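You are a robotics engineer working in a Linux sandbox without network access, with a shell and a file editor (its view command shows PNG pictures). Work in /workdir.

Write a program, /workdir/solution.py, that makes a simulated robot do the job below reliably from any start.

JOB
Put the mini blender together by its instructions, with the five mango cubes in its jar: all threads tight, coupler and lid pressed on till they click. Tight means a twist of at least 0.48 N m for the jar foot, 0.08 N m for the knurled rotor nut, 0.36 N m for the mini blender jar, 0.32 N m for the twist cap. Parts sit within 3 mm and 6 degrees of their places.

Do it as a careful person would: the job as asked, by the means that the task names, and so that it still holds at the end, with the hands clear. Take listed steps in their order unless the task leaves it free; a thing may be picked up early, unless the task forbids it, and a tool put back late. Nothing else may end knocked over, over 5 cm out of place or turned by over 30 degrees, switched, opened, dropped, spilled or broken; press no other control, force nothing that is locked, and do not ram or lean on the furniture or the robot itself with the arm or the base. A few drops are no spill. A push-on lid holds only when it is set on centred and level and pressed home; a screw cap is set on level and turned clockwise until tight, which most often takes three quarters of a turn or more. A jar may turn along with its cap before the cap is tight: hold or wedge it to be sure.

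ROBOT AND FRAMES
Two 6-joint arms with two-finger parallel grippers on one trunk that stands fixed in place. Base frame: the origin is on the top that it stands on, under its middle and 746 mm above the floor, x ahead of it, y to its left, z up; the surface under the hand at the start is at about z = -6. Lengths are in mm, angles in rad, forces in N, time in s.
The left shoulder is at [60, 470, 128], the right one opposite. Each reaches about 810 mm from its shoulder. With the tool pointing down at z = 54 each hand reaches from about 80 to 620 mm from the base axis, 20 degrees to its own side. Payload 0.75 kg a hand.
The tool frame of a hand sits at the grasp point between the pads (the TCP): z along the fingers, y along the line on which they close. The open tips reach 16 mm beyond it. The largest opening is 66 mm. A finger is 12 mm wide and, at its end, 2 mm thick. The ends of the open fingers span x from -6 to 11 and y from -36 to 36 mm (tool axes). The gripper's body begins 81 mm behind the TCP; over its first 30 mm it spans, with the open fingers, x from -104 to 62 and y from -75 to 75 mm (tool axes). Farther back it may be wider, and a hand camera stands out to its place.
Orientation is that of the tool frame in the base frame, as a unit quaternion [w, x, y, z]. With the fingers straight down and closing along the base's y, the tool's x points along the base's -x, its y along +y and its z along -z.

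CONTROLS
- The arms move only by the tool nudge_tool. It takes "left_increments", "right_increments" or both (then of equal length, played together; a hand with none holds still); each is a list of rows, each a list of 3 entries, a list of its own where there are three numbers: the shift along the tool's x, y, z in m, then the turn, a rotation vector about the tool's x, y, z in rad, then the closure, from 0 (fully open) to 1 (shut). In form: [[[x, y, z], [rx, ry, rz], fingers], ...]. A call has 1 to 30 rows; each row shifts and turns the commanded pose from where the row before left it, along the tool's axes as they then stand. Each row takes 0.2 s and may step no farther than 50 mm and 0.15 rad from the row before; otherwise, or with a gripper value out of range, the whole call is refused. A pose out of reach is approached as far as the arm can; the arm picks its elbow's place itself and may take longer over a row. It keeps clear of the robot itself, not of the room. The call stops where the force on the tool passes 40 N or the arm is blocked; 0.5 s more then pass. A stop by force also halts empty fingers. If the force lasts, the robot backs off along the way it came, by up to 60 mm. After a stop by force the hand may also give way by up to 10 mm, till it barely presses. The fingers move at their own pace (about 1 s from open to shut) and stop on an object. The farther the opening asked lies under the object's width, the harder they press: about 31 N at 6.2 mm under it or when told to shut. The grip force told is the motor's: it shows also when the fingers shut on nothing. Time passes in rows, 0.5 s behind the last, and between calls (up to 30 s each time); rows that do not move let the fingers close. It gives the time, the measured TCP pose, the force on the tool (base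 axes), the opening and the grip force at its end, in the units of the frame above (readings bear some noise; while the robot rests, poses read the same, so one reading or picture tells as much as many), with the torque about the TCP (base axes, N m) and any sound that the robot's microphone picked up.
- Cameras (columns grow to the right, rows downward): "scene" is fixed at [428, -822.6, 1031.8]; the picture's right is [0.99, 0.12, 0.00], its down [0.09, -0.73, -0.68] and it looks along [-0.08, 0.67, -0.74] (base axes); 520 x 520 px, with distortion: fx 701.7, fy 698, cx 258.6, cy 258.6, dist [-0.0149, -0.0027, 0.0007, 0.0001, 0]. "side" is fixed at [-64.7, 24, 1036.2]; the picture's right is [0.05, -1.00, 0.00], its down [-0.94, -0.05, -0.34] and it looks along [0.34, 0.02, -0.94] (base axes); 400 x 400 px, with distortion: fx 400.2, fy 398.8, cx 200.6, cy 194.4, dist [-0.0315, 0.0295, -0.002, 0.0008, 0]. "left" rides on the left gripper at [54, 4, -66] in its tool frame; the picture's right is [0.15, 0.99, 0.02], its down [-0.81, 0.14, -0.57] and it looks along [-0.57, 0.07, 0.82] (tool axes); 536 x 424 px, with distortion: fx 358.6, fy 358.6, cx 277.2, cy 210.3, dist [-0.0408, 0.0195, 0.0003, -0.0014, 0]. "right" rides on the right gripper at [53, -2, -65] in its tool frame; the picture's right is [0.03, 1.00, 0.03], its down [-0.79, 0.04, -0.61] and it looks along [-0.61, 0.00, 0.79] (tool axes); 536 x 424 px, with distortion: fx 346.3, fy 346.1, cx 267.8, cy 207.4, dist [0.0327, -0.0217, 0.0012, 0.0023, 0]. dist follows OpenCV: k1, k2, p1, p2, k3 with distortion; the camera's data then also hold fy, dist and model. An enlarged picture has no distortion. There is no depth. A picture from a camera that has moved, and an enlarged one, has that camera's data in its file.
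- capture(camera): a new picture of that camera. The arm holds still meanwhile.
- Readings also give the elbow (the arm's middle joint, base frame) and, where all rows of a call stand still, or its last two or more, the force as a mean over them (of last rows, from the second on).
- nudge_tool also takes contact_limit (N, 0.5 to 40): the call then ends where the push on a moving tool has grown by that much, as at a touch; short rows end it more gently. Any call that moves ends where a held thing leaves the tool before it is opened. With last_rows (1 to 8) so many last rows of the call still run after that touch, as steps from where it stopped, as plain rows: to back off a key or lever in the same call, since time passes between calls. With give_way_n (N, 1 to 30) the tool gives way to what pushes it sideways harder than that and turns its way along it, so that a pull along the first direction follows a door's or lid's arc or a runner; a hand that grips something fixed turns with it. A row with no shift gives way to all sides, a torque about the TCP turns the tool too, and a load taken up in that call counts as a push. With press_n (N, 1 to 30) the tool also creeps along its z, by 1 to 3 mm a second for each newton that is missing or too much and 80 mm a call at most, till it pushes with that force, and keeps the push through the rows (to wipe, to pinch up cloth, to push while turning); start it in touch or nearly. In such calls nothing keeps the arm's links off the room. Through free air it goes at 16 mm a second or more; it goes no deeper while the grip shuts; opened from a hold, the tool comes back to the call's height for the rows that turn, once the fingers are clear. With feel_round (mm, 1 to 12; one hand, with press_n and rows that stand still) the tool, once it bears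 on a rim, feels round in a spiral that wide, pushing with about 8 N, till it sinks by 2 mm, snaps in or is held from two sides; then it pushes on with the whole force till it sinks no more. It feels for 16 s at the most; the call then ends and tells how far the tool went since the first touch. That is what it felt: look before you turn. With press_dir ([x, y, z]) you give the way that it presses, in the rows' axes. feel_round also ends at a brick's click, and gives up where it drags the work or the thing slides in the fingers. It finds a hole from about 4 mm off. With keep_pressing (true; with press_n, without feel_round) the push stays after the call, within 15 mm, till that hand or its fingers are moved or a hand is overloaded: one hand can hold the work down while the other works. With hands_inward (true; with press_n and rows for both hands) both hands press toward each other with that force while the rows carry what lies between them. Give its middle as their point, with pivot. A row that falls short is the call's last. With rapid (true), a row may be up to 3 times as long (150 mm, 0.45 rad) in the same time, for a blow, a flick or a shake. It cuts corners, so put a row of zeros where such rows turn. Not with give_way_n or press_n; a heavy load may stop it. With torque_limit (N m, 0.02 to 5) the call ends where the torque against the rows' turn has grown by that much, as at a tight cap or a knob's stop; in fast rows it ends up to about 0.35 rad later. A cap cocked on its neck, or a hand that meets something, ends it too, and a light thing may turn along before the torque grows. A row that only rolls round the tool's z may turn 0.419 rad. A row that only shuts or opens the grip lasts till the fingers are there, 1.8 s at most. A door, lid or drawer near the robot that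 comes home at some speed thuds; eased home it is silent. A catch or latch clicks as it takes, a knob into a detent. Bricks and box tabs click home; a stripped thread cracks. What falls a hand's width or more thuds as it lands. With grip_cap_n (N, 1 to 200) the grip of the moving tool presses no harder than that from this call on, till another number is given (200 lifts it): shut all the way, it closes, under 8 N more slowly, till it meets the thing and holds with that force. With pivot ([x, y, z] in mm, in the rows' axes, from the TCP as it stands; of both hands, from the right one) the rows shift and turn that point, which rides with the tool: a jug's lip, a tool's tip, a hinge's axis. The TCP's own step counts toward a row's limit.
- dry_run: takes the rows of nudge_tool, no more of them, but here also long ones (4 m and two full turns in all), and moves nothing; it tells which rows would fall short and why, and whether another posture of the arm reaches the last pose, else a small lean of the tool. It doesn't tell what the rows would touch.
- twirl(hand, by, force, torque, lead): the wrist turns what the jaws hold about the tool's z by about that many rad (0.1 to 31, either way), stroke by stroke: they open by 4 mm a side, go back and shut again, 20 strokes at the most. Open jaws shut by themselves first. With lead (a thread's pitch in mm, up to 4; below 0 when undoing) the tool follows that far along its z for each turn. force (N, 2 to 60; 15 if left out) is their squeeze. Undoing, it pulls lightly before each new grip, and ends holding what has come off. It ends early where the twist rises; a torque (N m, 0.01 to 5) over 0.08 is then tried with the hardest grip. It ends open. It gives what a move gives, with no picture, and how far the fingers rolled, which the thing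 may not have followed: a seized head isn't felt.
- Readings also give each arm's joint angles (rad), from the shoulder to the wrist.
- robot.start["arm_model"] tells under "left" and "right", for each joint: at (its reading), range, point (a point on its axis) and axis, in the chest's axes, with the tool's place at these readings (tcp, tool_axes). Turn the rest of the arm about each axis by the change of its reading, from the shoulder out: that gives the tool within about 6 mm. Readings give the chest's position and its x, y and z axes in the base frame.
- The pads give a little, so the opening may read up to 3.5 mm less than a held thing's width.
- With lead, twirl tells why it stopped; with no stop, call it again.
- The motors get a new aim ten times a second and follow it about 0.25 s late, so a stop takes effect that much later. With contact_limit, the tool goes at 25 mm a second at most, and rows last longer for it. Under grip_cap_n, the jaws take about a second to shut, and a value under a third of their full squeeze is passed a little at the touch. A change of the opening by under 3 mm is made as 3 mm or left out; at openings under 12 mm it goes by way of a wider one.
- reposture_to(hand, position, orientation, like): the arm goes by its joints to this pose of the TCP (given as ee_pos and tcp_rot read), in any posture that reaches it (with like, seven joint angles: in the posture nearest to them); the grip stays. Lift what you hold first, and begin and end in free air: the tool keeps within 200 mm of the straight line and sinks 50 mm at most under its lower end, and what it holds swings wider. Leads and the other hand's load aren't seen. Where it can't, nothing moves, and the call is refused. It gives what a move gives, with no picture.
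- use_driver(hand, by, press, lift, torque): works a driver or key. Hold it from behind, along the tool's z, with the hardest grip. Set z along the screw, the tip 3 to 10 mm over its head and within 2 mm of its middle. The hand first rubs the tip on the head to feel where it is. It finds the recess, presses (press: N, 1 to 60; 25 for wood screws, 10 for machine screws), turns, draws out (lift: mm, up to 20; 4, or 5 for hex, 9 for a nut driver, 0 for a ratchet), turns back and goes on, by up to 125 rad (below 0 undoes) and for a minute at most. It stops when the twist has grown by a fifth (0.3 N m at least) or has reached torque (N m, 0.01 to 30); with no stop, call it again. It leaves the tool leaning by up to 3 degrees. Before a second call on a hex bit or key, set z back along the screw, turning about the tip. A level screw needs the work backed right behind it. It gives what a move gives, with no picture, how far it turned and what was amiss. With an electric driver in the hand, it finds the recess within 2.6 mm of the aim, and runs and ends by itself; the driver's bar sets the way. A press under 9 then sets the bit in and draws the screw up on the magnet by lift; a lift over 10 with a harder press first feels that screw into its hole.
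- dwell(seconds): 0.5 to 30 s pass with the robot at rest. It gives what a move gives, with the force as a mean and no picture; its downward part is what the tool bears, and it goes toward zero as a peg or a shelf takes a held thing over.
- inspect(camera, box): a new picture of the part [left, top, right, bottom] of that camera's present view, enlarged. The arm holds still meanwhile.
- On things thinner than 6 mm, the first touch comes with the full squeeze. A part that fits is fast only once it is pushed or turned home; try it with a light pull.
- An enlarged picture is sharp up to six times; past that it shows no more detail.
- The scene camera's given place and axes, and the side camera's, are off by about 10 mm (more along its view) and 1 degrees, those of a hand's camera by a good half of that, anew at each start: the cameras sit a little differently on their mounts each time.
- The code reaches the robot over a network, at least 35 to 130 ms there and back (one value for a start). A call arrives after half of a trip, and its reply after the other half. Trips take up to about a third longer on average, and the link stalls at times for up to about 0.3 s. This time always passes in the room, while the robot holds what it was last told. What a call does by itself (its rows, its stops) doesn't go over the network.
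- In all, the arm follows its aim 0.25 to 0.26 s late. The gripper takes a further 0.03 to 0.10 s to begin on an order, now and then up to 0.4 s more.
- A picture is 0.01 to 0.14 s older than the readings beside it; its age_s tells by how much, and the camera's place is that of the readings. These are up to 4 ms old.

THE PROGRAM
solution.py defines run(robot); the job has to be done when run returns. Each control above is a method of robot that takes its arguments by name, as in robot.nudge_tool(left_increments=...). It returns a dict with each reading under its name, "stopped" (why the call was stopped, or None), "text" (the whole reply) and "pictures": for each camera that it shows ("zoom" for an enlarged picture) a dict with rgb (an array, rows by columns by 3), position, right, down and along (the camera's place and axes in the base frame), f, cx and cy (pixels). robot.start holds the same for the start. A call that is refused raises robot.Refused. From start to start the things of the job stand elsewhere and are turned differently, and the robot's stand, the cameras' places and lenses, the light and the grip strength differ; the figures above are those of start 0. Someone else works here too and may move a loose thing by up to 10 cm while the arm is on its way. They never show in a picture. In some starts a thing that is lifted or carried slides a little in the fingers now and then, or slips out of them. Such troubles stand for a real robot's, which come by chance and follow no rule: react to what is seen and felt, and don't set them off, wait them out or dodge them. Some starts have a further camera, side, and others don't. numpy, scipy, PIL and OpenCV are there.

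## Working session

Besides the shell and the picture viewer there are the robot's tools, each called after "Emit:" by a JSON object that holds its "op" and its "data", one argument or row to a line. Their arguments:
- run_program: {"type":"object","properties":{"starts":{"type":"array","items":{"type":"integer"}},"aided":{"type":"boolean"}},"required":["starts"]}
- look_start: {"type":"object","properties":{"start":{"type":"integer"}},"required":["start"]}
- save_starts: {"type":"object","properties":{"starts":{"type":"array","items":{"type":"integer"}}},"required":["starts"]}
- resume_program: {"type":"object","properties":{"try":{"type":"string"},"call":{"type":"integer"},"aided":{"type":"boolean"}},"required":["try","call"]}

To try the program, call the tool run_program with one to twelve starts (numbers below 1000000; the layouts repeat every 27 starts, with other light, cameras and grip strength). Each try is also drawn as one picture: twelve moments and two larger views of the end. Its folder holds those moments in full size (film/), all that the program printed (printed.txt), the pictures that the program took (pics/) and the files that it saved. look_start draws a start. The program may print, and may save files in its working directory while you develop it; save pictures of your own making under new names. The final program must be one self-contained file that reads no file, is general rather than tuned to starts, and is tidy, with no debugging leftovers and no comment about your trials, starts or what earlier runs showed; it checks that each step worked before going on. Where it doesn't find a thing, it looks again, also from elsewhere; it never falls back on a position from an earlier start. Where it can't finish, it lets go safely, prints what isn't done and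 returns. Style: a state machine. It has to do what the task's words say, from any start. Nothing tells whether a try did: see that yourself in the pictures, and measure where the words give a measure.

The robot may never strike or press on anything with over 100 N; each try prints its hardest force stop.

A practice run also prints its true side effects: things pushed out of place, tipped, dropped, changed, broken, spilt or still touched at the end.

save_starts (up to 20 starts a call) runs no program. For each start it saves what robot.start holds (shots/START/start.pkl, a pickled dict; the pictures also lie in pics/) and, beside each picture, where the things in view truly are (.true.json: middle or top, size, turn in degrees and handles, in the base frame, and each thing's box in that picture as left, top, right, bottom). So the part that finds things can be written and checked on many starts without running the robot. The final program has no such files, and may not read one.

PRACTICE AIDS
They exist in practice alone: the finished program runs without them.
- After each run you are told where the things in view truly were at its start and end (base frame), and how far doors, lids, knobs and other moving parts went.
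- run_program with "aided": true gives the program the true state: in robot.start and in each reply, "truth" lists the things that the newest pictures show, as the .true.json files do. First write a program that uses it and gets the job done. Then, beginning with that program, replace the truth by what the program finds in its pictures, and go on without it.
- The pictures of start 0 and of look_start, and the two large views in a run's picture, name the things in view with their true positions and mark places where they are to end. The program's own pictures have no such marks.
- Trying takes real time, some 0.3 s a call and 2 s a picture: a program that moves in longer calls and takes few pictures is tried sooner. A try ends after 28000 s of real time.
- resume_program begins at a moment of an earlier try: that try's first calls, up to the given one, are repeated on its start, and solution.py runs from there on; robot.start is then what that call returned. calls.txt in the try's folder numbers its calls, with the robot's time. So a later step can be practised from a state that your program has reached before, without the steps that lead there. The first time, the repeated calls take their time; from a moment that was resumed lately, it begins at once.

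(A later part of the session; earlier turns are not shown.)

View /tmp/a.png

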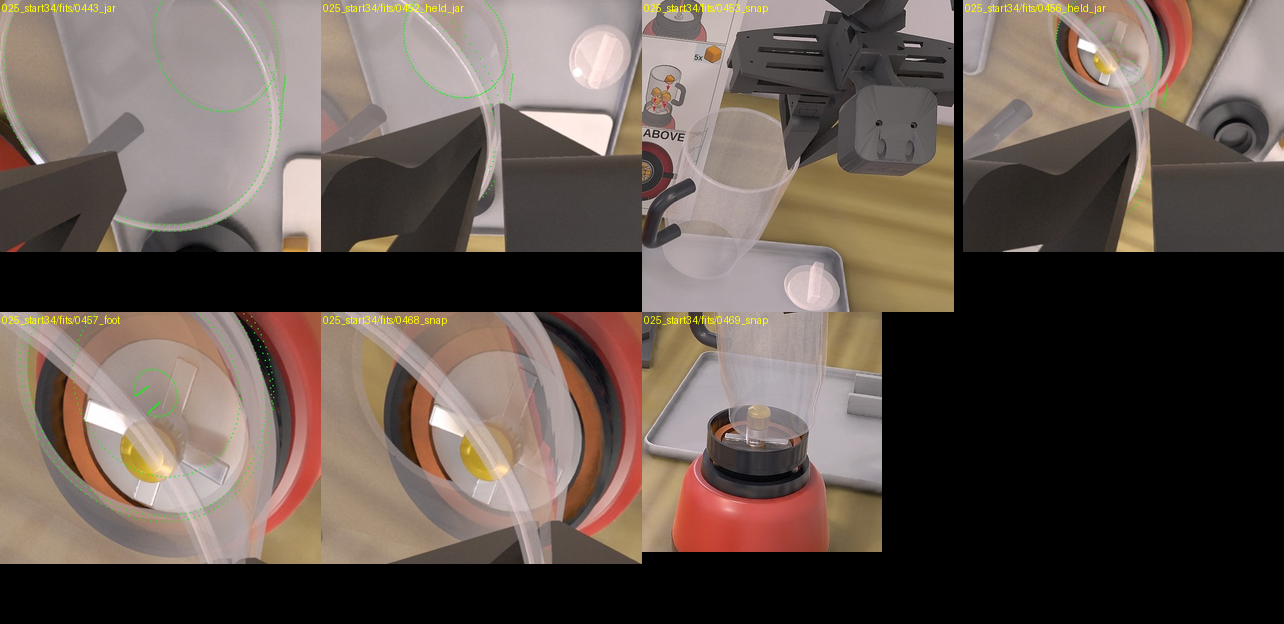

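```bash
cd /workdir && ls src exp tools && wc -l src/* exp/common.py tools/*
```

```text
exp:
common.py
e1.py
e10.py
e11.py
e12.py
e13.py
e14.py
e15.py
e2.py
e3.py
e4.py
e5.py
e6.py
e7.py
e8.py
e9.py

src:
dev0.py
p00_head.py
p10_vision.py
p20_shapes.py
p30_arm.py
p40_survey.py

tools:
build.sh
dev.py
geo.py
lib.py
mont.py
truth.py
   63 src/dev0.py
   84 src/p00_head.py
  251 src/p10_vision.py
   68 src/p20_shapes.py
  220 src/p30_arm.py
  137 src/p40_survey.py
   97 exp/common.py
    5 tools/build.sh
   46 tools/dev.py
   25 tools/geo.py
   82 tools/lib.py
   14 tools/mont.py
    7 tools/truth.py
 1099 total
```

```bash
cd /workdir && cat src/p00_head.py src/p10_vision.py
```

```text
"""Assemble the mini blender with two arms, guided by the hand cameras."""
import cv2
import numpy as np
from scipy.optimize import least_squares
from scipy.spatial import ConvexHull
from scipy.spatial.transform import Rotation

HANDS = ("left", "right")
X_AXIS, Y_AXIS, UP = np.eye(3)


# ---------------------------------------------------------------- geometry (mm, rad)

def rot(vector):
    return Rotation.from_rotvec(np.asarray(vector, float)).as_matrix()


def rotvec(matrix):
    return Rotation.from_matrix(matrix).as_rotvec()


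def unit(vector):
    return vector / (np.linalg.norm(vector, axis=-1, keepdims=True) + 1e-12)


def wrap(angle, period=2 * np.pi):
    return (angle + period / 2) % period - period / 2


def bearing(vector):
    return np.arctan2(vector[1], vector[0])


def heading(angle):
    return np.array([np.cos(angle), np.sin(angle), 0.0])


def pose(rotation=None, position=(0, 0, 0)):
    frame = np.eye(4)
    frame[:3, 3] = position
    if rotation is not None:
        frame[:3, :3] = rotation
    return frame


def inverse(frame):
    return pose(frame[:3, :3].T, -frame[:3, :3].T @ frame[:3, 3])


def apply(frame, points):
    return np.asarray(points, float) @ frame[:3, :3].T + frame[:3, 3]


def shift(x=0.0, y=0.0, z=0.0):
    return pose(None, (x, y, z))


def spin(angle):
    return pose(rot(angle * UP))


def motion(twist):
    """The small motion with this shift and rotation vector."""
    return pose(rot(twist[3:]), twist[:3])


def twist_of(frame):
    return np.r_[frame[:3, 3], rotvec(frame[:3, :3])]


def swing(start, end):
    """The shortest rotation that takes one direction to another."""
    normal = np.cross(start, end)
    return rot(unit(normal) * np.arctan2(np.linalg.norm(normal), start @ end))


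def tilt_of(frame):
    return np.arccos(np.clip(frame[2, 2], -1, 1))


def upright(frame):
    return pose(swing(frame[:3, 2], UP) @ frame[:3, :3], frame[:3, 3])


# ---------------------------------------------------------------- fitting shapes to pictures

# What an edge looks like: the colour channel that grows across it, from inside to outside.
LIGHTER, REDDER, WARMER = np.eye(3)
ANY = np.zeros(3)
OPPONENT = np.array([[1 / 3, 1, 0.5], [1 / 3, -1, 0.5], [1 / 3, 0, -1]], np.float32)


class View:
    """A picture with its camera; frame is where the camera is believed to be."""

    def __init__(self, picture):
        self.rgb = picture["rgb"]
        axes = np.array([picture["right"], picture["down"], picture["along"]]).T
        self.frame = pose(rot(rotvec(axes)), picture["position"])
        self.focal = np.array([picture["f"], picture.get("fy", picture["f"])])
        self.centre = np.array([picture["cx"], picture["cy"]])
        self.dist = np.asarray(picture.get("dist", np.zeros(5)), float)
        self.size = np.array(self.rgb.shape[1::-1])
        self.blockers, self.camera, self.joints, self.tool = [], None, None, None
        self.colours = self.rgb.astype(np.float32) + 20
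        self._blurred = {}

    @property
    def eye(self):
        return self.frame[:3, 3]

    def pixels(self, points):
        local = (points - self.eye) @ self.frame[:3, :3]
        depth = np.maximum(local[..., 2], 1.0)
        x, y = local[..., 0] / depth, local[..., 1] / depth
        k1, k2, p1, p2, k3 = self.dist
        r2 = np.minimum(x * x + y * y, 2.0)
        gain = 1 + r2 * (k1 + r2 * (k2 + r2 * k3))
        flat = [x * gain + 2 * p1 * x * y + p2 * (r2 + 2 * x * x),
                y * gain + 2 * p2 * x * y + p1 * (r2 + 2 * y * y)]
        return np.stack(flat, -1) * self.focal + self.centre

    def on_level(self, pixel, height):
        """Where the ray through a pixel meets a level plane."""
        flat = (np.asarray(pixel, float) - self.centre) / self.focal
        flat = cv2.undistortPoints(flat.reshape(1, 1, 2), np.eye(3), self.dist).ravel()
        ray = self.frame[:3, :3] @ np.r_[flat, 1]
        return self.eye + ray * (height - self.eye[2]) / ray[2]

    def density(self, point):
        """Pixels per millimetre at a point."""
        return self.focal[0] / max((point - self.eye) @ self.frame[:3, 2], 30.0)

    def holds(self, pixels, margin=2):
        return np.all((pixels > margin) & (pixels < self.size - 1 - margin), axis=-1)

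    def sees(self, points):
        clear = self.holds(self.pixels(points))
        for body, frame in self.blockers:
            back = inverse(frame)
            clear &= ~body.hides(apply(back, points), apply(back, self.eye))
        return clear

    def sample(self, pixels, blur):
        """The colour channels at an array of pixels (rows by columns by 2)."""
        step = round(2 * np.log2(max(blur, 0.7)))
        if step not in self._blurred:
            self._blurred[step] = cv2.GaussianBlur(self.colours, (0, 0), 2 ** (step / 2))
        return cv2.remap(self._blurred[step], np.clip(pixels, -9, 9999).astype(np.float32), None,
                         cv2.INTER_LINEAR, borderMode=cv2.BORDER_REPLICATE)


class Block:
    """A convex body that hides what lies behind it."""

    def __init__(self, corners, margin=0.0):
        self.faces = ConvexHull(corners).equations - [0, 0, 0, margin]

    def hides(self, points, eye):
        outside = points @ self.faces[:, :3].T + self.faces[:, 3]
        rate = (eye - points) @ self.faces[:, :3].T + 1e-9
        enter = np.where(rate < 0, -outside / rate, 0).max(1)
        leave = np.where(rate > 0, -outside / rate, 1).min(1)
        return np.maximum(enter, 0) < leave


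class Shape:
    """The edges of a part that is round about its z axis, with the origin at its bottom.

    profile: (r, z) corners of its section, which hide edges behind them
    rings:   (r, z, look) circles
    flanks:  (r, z, r, z, look) stretches of wall whose outline shows
    lines:   (start, end, look) straight edges; outside is to their right, seen from above
    """

    def __init__(self, profile=(), rings=(), flanks=(), lines=(), blocks=(), scale=1.0):
        self.profile, self.rings, self.flanks = profile, rings, flanks
        self.lines, self.blocks, self.scale = lines, blocks, scale

    def sized(self, scale):
        return Shape(self.profile, self.rings, self.flanks, self.lines, self.blocks, scale)

    def hides(self, points, eye):
        points, eye = points / self.scale, eye / self.scale
        hidden = np.zeros(len(points), bool)
        for block in self.blocks:
            hidden |= block.hides(points, eye)
        ray = unit(eye - points)
        for (r0, z0), (r1, z1) in zip(self.profile, self.profile[1:]):
            z1 += 1e-3 * (z1 == z0)
            slope = (r1 - r0) / (z1 - z0)
            radius, growth = r0 + slope * (points[:, 2] - z0), slope * ray[:, 2]
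            a = (ray[:, :2] ** 2).sum(1) - growth ** 2 + 1e-12
            b = (points[:, :2] * ray[:, :2]).sum(1) - radius * growth
            square = b * b - a * ((points[:, :2] ** 2).sum(1) - radius ** 2)
            for sign in (-1, 1):
                way = (-b + sign * np.sqrt(np.abs(square))) / a
                z = points[:, 2] + way * ray[:, 2]
                hidden |= (square > 0) & (way > 0.8) & ((z - z0) * (z - z1) <= 0)
        return hidden

    def edges(self, eye):
        """Points on the edges seen from the eye: positions, tangents, looks and edge numbers."""
        pieces = []
        for r, z, look in self.rings:
            angle = np.linspace(0, 2 * np.pi, int(np.clip(20 * np.sqrt(r), 24, 130)), endpoint=False)
            cos, sin = np.cos(angle), np.sin(angle)
            pieces.append((np.c_[r * cos, r * sin, z + 0 * cos], np.c_[-sin, cos, 0 * cos], look))
        lines, near = list(self.lines), eye / self.scale
        for r0, z0, r1, z1, look in self.flanks:
            ratio = (r0 + (r1 - r0) * (near[2] - z0) / (z1 - z0)) / (np.hypot(*near[:2]) + 1e-9)
            for side in (-1, 1) if abs(ratio) < 0.8 else ():
                out = heading(bearing(near) + side * np.arccos(ratio))
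                lines.append((*[r0 * out + z0 * UP, r1 * out + z1 * UP][::side], look))
        for start, end, look in lines:
            run = np.subtract(end, start, dtype=float)
            count = int(np.clip(np.linalg.norm(run), 3, 24))
            along = (np.arange(count)[:, None] + 1) / (count + 1)
            pieces.append((start + along * run, np.tile(unit(run), (count, 1)), look))
        number = np.repeat(np.arange(len(pieces)), [len(piece[0]) for piece in pieces])
        points = np.vstack([piece[0] for piece in pieces]) * self.scale
        tangents = np.vstack([piece[1] for piece in pieces])
        looks = np.array([piece[2] for piece in pieces])[number]
        shown = ~self.hides(points, eye)
        return points[shown], tangents[shown], looks[shown], number[shown]


class Trace:
    """The visible edges of a shape at a pose, as they fall in a view."""

    def __init__(self, view, shape, frame):
        edges = shape.edges(apply(inverse(frame), view.eye))
        shown = view.sees(apply(frame, edges[0]))
        self.local, tangents, self.looks, self.number = (column[shown] for column in edges)
        self.view, self.frame, self.share = view, frame, shown.mean()
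        self.points = apply(frame, self.local)
        self.pixels = view.pixels(self.points)
        ahead = unit(view.pixels(apply(frame, self.local + 0.1 * tangents)) - self.pixels)
        self.normals = np.c_[-ahead[:, 1], ahead[:, 0]]

    def rates(self):
        """How far each edge point moves outward in the picture per unit of the shape's twist."""
        steps = [axis + 0 * self.local for axis in np.eye(3)] + [np.cross(axis, self.local) for axis in np.eye(3)]
        moved = self.view.pixels(apply(self.frame, self.local + 1e-3 * np.array(steps)))
        return 1e3 * ((moved - self.pixels) * self.normals).sum(2).T

    def contrast(self, change):
        """The strength of colour changes (edge points by any by 3) as each edge expects them."""
        signed = np.einsum("nkc,nc->nk", change, self.looks)
        return np.where(self.looks.any(1)[:, None], signed, np.linalg.norm(change, axis=2))

    def nearest_edges(self, reach, faint):
        """For each point the offset of the likeliest edge within reach (px), and its weight."""
        step = max(0.5, reach / 10)
        offsets = np.arange(-round(reach / step) - 2, round(reach / step) + 3) * step
        colours = self.view.sample(self.pixels[:, None] + offsets[:, None] * self.normals[:, None], step)
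        change = np.gradient(colours, axis=1) / colours.mean(1, keepdims=True) @ OPPONENT * max(1, 1 / step)
        mixed = 2 * change
        for way in (-1, 1):
            joined = np.roll(self.number, way) == self.number
            mixed += np.where(joined[:, None, None], np.roll(change, way, 0), change)
        strength = self.contrast(mixed / 4)
        before, here, after = strength[:, :-2], strength[:, 1:-1], strength[:, 2:]
        merit = np.sqrt(np.maximum(here, 0)) * (here >= before) * (here >= after)
        merit *= np.exp(-(offsets[1:-1] / reach) ** 2)
        best = np.arange(len(merit)), merit.argmax(1)
        bend = np.maximum(2 * here[best] - before[best] - after[best], 1e-9)
        fine = np.clip((after[best] - before[best]) / (2 * bend), -0.5, 0.5)
        weight = (merit[best] > 0) * here[best] ** 2 / (here[best] ** 2 + faint ** 2)
        return offsets[1:-1][best[1]] + fine * step, weight

    def agreement(self, shifts, blur, faint):
        """How well the edges match the picture (up to 1) with the shape moved by each shift."""
        pixels = self.view.pixels(self.points[:, None] + shifts)
        across = self.normals[:, None] * max(blur, 1.0)
        along = across[..., ::-1] * [1, -1]
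        ratios = (self.view.sample(pixels + way, blur) / self.view.sample(pixels - way, blur) for way in (across, along))
        out, side = (self.contrast(np.log(ratio) @ OPPONENT) / 2 for ratio in ratios)
        match = (out * np.abs(out) - side ** 2 * ~self.looks.any(1)[:, None]) / (out ** 2 + side ** 2 + faint ** 2)
        return (match * self.view.holds(pixels)).mean(0)


class Fit:
    """A pose found in a view, with its information matrix and the share of edges that bear it out."""

    def __init__(self, frame, information, support=0.0, share=0.0, height=0.0):
        self.frame, self.information, self.support = frame, information, support
        self.share, self.height = share, height     # of the edges in view: their share and mean height


def fit(view, shape, guess, spread, reach=3.0, faint=0.01, anchor=None):
    """Pull a shape onto the edges within reach (mm); spread is how far its twist may stray from the anchor."""
    frame, anchor = guess, guess if anchor is None else anchor
    prior = np.diag(1 / np.square(spread)) if np.ndim(spread) == 1 else np.linalg.inv(spread)
    for remaining in (1, 0.8, 0.6, 0.4, 0.25, 0.15, 0, 0):
        trace = Trace(view, shape, frame)
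        if len(trace.points) < 12:
            return Fit(guess, np.zeros((6, 6)))
        density = view.density(trace.points.mean(0))
        span = max(remaining * reach * density, 0.5 * density, 2.0)
        offset, weight = trace.nearest_edges(span, faint)
        rates, strayed, step = trace.rates(), twist_of(inverse(anchor) @ frame), np.zeros(6)
        for width in (1.0, 0.6, 0.4, 0.3):
            agree = weight / (1 + ((offset - rates @ step) / (width * span)) ** 2) ** 2
            weighted = rates.T * agree / (0.5 * span) ** 2
            step = np.linalg.solve(weighted @ rates + prior, weighted @ offset - prior @ strayed)
        frame = frame @ motion(step)
    support = np.mean(weight * (np.abs(offset - rates @ step) < 0.4 * span))
    return Fit(frame, weighted @ rates, support, trace.share, trace.local[:, 2].mean())


def grid(radius, step):
    """Points of a square grid within a circle."""
    line = np.arange(-(radius // step), radius // step + 1) * step
    points = np.stack(np.meshgrid(line, line), -1).reshape(-1, 2)
    return points[np.hypot(*points.T) <= radius]


def search(view, shape, guesses, shifts, step, faint=0.01, count=3):
    """The best few separate poses among the guesses moved by the shifts, with their scores."""
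    found = []
    for guess in guesses:
        trace = Trace(view, shape, guess)
        if len(trace.points) < 12:
            continue
        blur = 0.6 * step * view.density(trace.points.mean(0))
        score = np.concatenate([trace.agreement(chunk, blur, faint)
                                for chunk in np.array_split(shifts, len(shifts) // 2000 + 1)])
        for _ in range(count):
            best = score.argmax()
            found.append((score[best], shift(*shifts[best]) @ guess))
            score[np.linalg.norm(shifts - shifts[best], axis=1) < 2.5 * step] = -1
    return sorted(found, key=lambda item: -item[0])[:count]
```

```bash
cd /workdir && cat src/p20_shapes.py src/p30_arm.py
```

```text
# ---------------------------------------------------------------- the parts at their mean size

def strip(start, end, half_width, heights, turn=0.0, sides=(0, 1, 2, 3), look=ANY):
    """The sides of a rectangle that runs outward along x, turned about z."""
    corners = apply(spin(turn), [(start, -half_width, heights[0]), (end, -half_width, heights[1]),
                                 (end, half_width, heights[1]), (start, half_width, heights[0])])
    return [(corners[i], corners[(i + 1) % 4], look) for i in sides]


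SHAPES = {
    "base": Shape(
        profile=[(0, 84.6), (35.9, 84.6), (37.9, 96.2), (43.8, 96.2), (45.1, 84.6), (52, 83), (58, 72),
                 (61.7, 55), (67.3, 18), (67.3, 8)],
        rings=[(43.8, 96.2, ANY), (37.9, 96.2, ANY), (45.1, 84.6, LIGHTER), (35.9, 84.6, -LIGHTER),
               (3.65, 92.1, REDDER), (67.3, 8, ANY)]),
    "coupler": Shape(
        profile=[(0, 11.9), (12.5, 11.9), (12.5, 0)],
        rings=[(12.5, 11.9, ANY), (12.5, 0, ANY)],
        lines=[line for k in range(6) for line in strip(5.35, 11.95, 1.37, (15.25, 15.25), k * np.pi / 3)]),
    "foot": Shape(
        profile=[(0, 50), (2.9, 49), (2.9, 25), (7.4, 25), (7.4, 22.2), (37, 22.2), (37, 33), (38.7, 37.5),
                 (40.9, 37.5), (40.5, 17), (35.6, 11), (35.6, 0)],
        rings=[(40.9, 37.5, ANY), (38.7, 37.5, ANY), (28.9, 22.2, -LIGHTER), (7.4, 25, ANY), (40.5, 17, ANY),
               (35.6, 0, LIGHTER)],
        flanks=[(2.9, 27, 2.9, 48, ANY)]),
    "rotor": Shape(
        profile=[(3.3, 15.4), (8.7, 15.4), (8.7, 0)],
        rings=[(8.7, 15.4, ANY), (3.3, 15.4, LIGHTER)],
        lines=[line for turn in (0, np.pi) for line in strip(8.7, 24.3, 3.55, (8.6, 13.8), turn, (0, 1, 2))
               + strip(8.7, 25.8, 3.55, (2.2, 2.2), turn + np.pi / 2, (0, 1, 2))]),
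    "nut": Shape(
        profile=[(0, 15.9), (5.2, 15.9), (8.9, 13.3), (9.1, 0)],
        rings=[(8.9, 13.3, ANY), (5.2, 15.9, ANY), (9.1, 0, ANY)],
        flanks=[(9.1, 0, 8.9, 13.3, ANY)]),
    "ring": Shape(
        profile=[(30.1, 0), (30.1, 4), (36.2, 4), (36.2, 0)],
        rings=[(36.2, 4, ANY), (36.2, 0, -WARMER), (30.1, 4, ANY), (30.1, 0, WARMER)]),
    "jar": Shape(
        rings=[(44.26, 130, ANY), (41.3, 130, ANY), (36.1, 0, ANY)],
        flanks=[(42.5, 40, 44.26, 128, ANY)]),
    "lid": Shape(
        profile=[(21.9, 5), (21.9, 30.8), (26.5, 30.8), (26.8, 14.4), (47.13, 14.4), (47.13, 9.9), (40, 9.9), (40, 0)],
        rings=[(47.13, 14.4, ANY), (47.13, 9.9, LIGHTER), (26.5, 30.8, ANY), (21.9, 30.8, ANY), (26.8, 14.4, ANY)]),
    "cap": Shape(
        profile=[(0, 13.8), (25, 13.8), (25, 10.4)],
        rings=[(25, 13.8, ANY), (25, 10.4, ANY)],
        lines=strip(-23.1, 23.1, 4, (27, 27)) + strip(-23.1, 23.1, 4.3, (13.8, 13.8))),
}


def finger_corners(opening, side):
    """One finger in the tool frame: four corners each at its tip, 40 mm back, and its root."""
    sections = [(16, -1.1, 8.65, -0.25, 1.3), (-24, -16.2, 16.75, 4.1, 18.7), (-60, -30, 24, 8, 34)]
    return np.array([(x, side * (y + opening / 2), z) for z, x0, x1, y0, y1 in sections
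                     for x, y in ((x0, y0), (x1, y0), (x1, y1), (x0, y1))])


def fingers_outline(opening):
    """The fingers' outline as the hand's own camera sees it."""
    lines = []
    for side in (1, -1):
        chain = finger_corners(opening, side)[[6, 2, 1, 0, 4]][::side]
        lines += [(start, end, LIGHTER) for start, end in zip(chain, chain[1:])]
    return Shape(lines=lines)


def fingers_body(opening):
    return Shape(blocks=[Block(finger_corners(opening, side), 1.0) for side in (1, -1)])
# ---------------------------------------------------------------- the arms

OPENING = 66.0
TIP = np.array([3.8, 0.0, 16.0])                                    # between the fingertips, tool frame
FLANGE = np.array([[0, 0, 1], [0, 1, 0], [-1, 0, 0]], float)        # tool axes on the last link
FRICTION = np.array([0.25, 1.5, 1.0, 0.09, 0.25, 0.035])             # N m, from the shoulder out
STILL = [0.0, 0.0, 0.0]


def tool_axes(yaw, lean=0.0):
    """Fingers down and closing level, the camera looking toward yaw, the tips swung that way by lean."""
    return rot(yaw * UP) @ rot(-lean * Y_AXIS) @ np.diag([-1.0, 1.0, -1.0])


def tool_at(tip, axes):
    return pose(axes, tip - axes @ TIP)


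class Trouble(Exception):
    """A step did not go as it should."""


class Link:
    """The robot and its newest readings."""

    def __init__(self, robot):
        self.robot = robot
        self.readings = {key: value for key, value in robot.start.items() if key != "pictures"}
        self.heard = ""

    def call(self, control, **arguments):
        try:
            reply = getattr(self.robot, control)(**arguments)
        except self.robot.Refused as refusal:
            raise Trouble(f"{control} was refused: {refusal}") from None
        self.readings.update({key: value for key, value in reply.items() if key != "pictures"})
        self.heard += " ".join(str(value) for key, value in reply.items() if "sound" in key or "heard" in key)
        return reply


class Arm:
    """One arm. Its joint angles are those that the motors report; poses are where the tool truly is."""

    def __init__(self, link, name):
        self.link, self.name = link, name
        model = link.readings["arm_model"][name]
        shoulder, elbow, wrist = np.array(model["point"])[[1, 3, 5]]
        self.shoulder = shoulder + link.readings["chest position"]
        self.lengths = np.linalg.norm([elbow - shoulder, wrist - elbow, model["tcp"] - wrist], axis=1)
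        self.errors = np.zeros(9)           # of the six joints' zeros and of the shoulder's place
        self.aim = self.joints              # where the joints would come to rest in free air
        self.departure = self.joints        # where they stood before the last move
        self.side = np.zeros(6)             # the way each joint was last driven
        self.closure = 0.0

    def reading(self, what):
        return np.array(self.link.readings[f"{self.name}_{what}"], float)

    @property
    def read_pose(self):
        rotation = Rotation.from_quat(np.roll(self.reading("tcp_rot"), -1)).as_matrix()
        return pose(rotation, self.reading("ee_pos"))

    @property
    def joints(self):
        return self.backward(self.read_pose)

    @property
    def frame(self):
        return self.true_pose(self.joints)

    @property
    def opening(self):
        return float(self.reading("opening"))

    def links(self, joints):
        """The frame behind each joint."""
        frames, frame = [], shift(*self.shoulder)
        turns = rot(np.array([UP, Y_AXIS, Y_AXIS, X_AXIS, Y_AXIS, X_AXIS]) * joints[:, None])
        for turn, length in zip(turns, (0, 0, self.lengths[0], self.lengths[1], 0, self.lengths[2])):
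            frame = frame @ pose(turn, (length, 0, 0))
            frames.append(frame)
        return frames

    def forward(self, joints):
        return self.links(joints)[-1] @ pose(FLANGE)

    def backward(self, frame):
        """Joint angles for a pose, elbow up; out of reach, the elbow comes out straight."""
        upper, fore, hand = self.lengths
        wrist = frame[:3, 3] - hand * frame[:3, 2] - self.shoulder
        elbow = np.arccos(np.clip((wrist @ wrist - upper ** 2 - fore ** 2) / (2 * upper * fore), -1, 1))
        pitch = -np.arctan2(wrist[2], np.hypot(*wrist[:2]))
        pitch -= np.arctan2(fore * np.sin(elbow), upper + fore * np.cos(elbow))
        rest = (rot(bearing(wrist) * UP) @ rot((pitch + elbow) * Y_AXIS)).T @ frame[:3, :3] @ FLANGE.T
        return np.array([bearing(wrist), pitch, elbow, np.arctan2(rest[1, 0], -rest[2, 0]),
                         np.arccos(np.clip(rest[0, 0], -1, 1)), np.arctan2(rest[0, 1], rest[0, 2])])

    def jacobian(self, joints, point):
        frames = self.links(joints)
        axes = np.array([frame[:3, k] for frame, k in zip(frames, (2, 1, 1, 0, 1, 0))])
        return np.vstack([np.cross(axes, point - np.array(frames)[:, :3, 3]).T, axes.T])

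    def true_pose(self, joints, errors=None):
        errors = self.errors if errors is None else errors
        return shift(*errors[6:]) @ self.forward(joints + errors[:6])

    def joints_for(self, frame):
        return self.backward(shift(*-self.errors[6:]) @ frame) - self.errors[:6]

    def leeway(self, frame):
        """How far (rad) a pose keeps the joints from their ends and from awkward postures."""
        joints = self.joints_for(frame)
        low = [-2.2, -1.88, 0.3, -1.4, 0.3, -2.92]
        high = [2.2, -0.2, 2.65, 1.4, 2.12, 2.92]
        return min((joints - low).min(), (high - joints).min())

    @staticmethod
    def slack(joints):
        """How far each joint sags, and how far its friction holds it back."""
        load = 0.306 * np.cos(joints[1]) + 0.2 * np.cos(joints[1] + joints[2])
        return (np.array([0, 0.002 + 0.038 * load, 0.009, 0, 0, 0]),
                np.array([0.002, 0.001 + 0.03 * abs(load), 0.0065, 0.0028, 0.0028, 0.0028]))

    @property
    def command(self):
        sag, play = self.slack(self.aim)
        return self.forward(self.aim - sag + self.side * play)

    def anchor(self):
        """After a move through free air, take the joints to be where the command puts them."""
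        joints, play = self.joints, self.slack(self.aim)[1]
        side = self.side + (self.aim - joints) / play
        went = np.sign(np.round((joints - self.departure) / 0.002))
        self.side = np.where(went, went * np.clip(side * went, 0.4, 1.1), np.clip(side, -2, 2))
        self.aim = joints

    def send(self, path, rest=1, eager=1000.0, **options):
        """Drive to these joint angles one after the other; returns why it stopped, if it did."""
        rows, self.departure = [], self.joints
        for joints in path:
            way = joints - self.aim
            rates = [self.jacobian(at, self.forward(at)[:3, 3]) @ way for at in np.linspace(self.aim, joints, 3)]
            count = int((np.linalg.norm(np.reshape(rates, (-1, 2, 3)), axis=2) / [26, 0.1]).max()) + 1
            for _ in range(count):
                before, self.aim = self.command, self.aim + way / count
                self.side = np.clip(self.side + np.clip(eager * way, -1.3, 1.3),
                                    np.minimum(self.side, -1), np.maximum(self.side, 1))
                step = twist_of(inverse(before) @ self.command)
                rows.append([(step[:3] / 1000).tolist(), step[3:].tolist(), self.closure])
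        rows += [[STILL, STILL, self.closure]] * rest
        for first in range(0, len(rows), 30):
            reply = self.link.call("nudge_tool", **{f"{self.name}_increments": rows[first:first + 30]}, **options)
            if reply["stopped"]:
                self.aim = self.joints
                return reply["stopped"]
        return None

    def line(self, start, goal, step):
        """Joint angles along a straight way from some joint angles to a pose."""
        end, begin = self.joints_for(goal), self.true_pose(start)
        count = int(max(np.linalg.norm(goal[:3, 3] - begin[:3, 3]) / step, np.abs(end - start).max() / 0.09)) + 1
        shares = np.arange(1, count + 1) / count
        return [self.joints_for(pose(self.true_pose(start + share * (end - start))[:3, :3],
                                     begin[:3, 3] + share * (goal[:3, 3] - begin[:3, 3]))) for share in shares]

    def move(self, *goals, step=26.0, **options):
        path = [self.aim]
        for goal in goals:
            path += self.line(path[-1], goal, step)
        return self.send(path[1:], **options)

    def miss(self, goal):
        """The shift of the fingertips and the turn that would take the tool to a pose."""
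        frame = self.frame
        return np.r_[apply(goal, TIP) - apply(frame, TIP), rotvec(goal[:3, :3] @ frame[:3, :3].T)]

    def settle(self, goal, across=0.6, height=1.5, turn=0.015, tries=10):
        """In free air, correct the tool's pose till it is within these bounds, reversing few joints."""
        bounds = np.array([across, across, height, turn, turn, turn])
        for _ in range(tries):
            self.anchor()
            miss = self.miss(goal) / bounds
            if max(np.hypot(*miss[:2]), abs(miss[2]), np.linalg.norm(miss[3:])) < 1:
                return True
            rates = self.jacobian(self.aim, apply(goal, TIP)) / bounds[:, None]
            way = np.linalg.solve(rates, miss)
            moving = np.ones(6, bool)
            for joint in np.argsort(np.abs(way)):
                fewer = moving & (np.arange(6) != joint)
                trial = np.linalg.lstsq(rates * fewer, miss, rcond=None)[0]
                if way[joint] * self.side[joint] < 0 and np.linalg.norm(rates @ trial - miss) < 0.6:
                    moving, way = fewer, trial
            self.send([self.aim + 0.4 * way, self.aim + 0.8 * way], rest=0)
        return False

    def load(self):
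        """The force (N) and torque (N m) at the fingertips, trusting each joint as far as its friction allows."""
        joints = self.joints + self.errors[:6]
        tool = self.forward(joints)
        scale = np.array([1e-3, 1e-3, 1e-3, 1, 1, 1])
        told = np.r_[self.reading("wrist_force"), self.reading("torque")] * scale
        torques = self.jacobian(joints, apply(tool, -self.lengths[2] * UP)).T @ told / FRICTION
        rates = self.jacobian(joints, apply(tool, TIP)).T * scale / FRICTION[:, None]
        return np.linalg.solve(rates.T @ rates + np.diag(1 / np.square([30, 30, 50, 0.3, 0.3, 3])), rates.T @ torques)

    def twist(self, centre):
        """The torque (N m) with which the work resists a clockwise turn about an upright axis."""
        load = self.load()
        return load[5] + np.cross(apply(self.frame, TIP) - centre, load[:3])[2] / 1000

    def relax(self):
        """Take the push off whatever the hand bears on, without moving."""
        self.send(np.linspace(self.aim, self.joints, 4)[1:], eager=0)

    def grip(self, opening, force=200):
        self.closure = float(np.clip(1 - opening / OPENING, 0, 1))
        self.send([], rest=3, grip_cap_n=force)
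```

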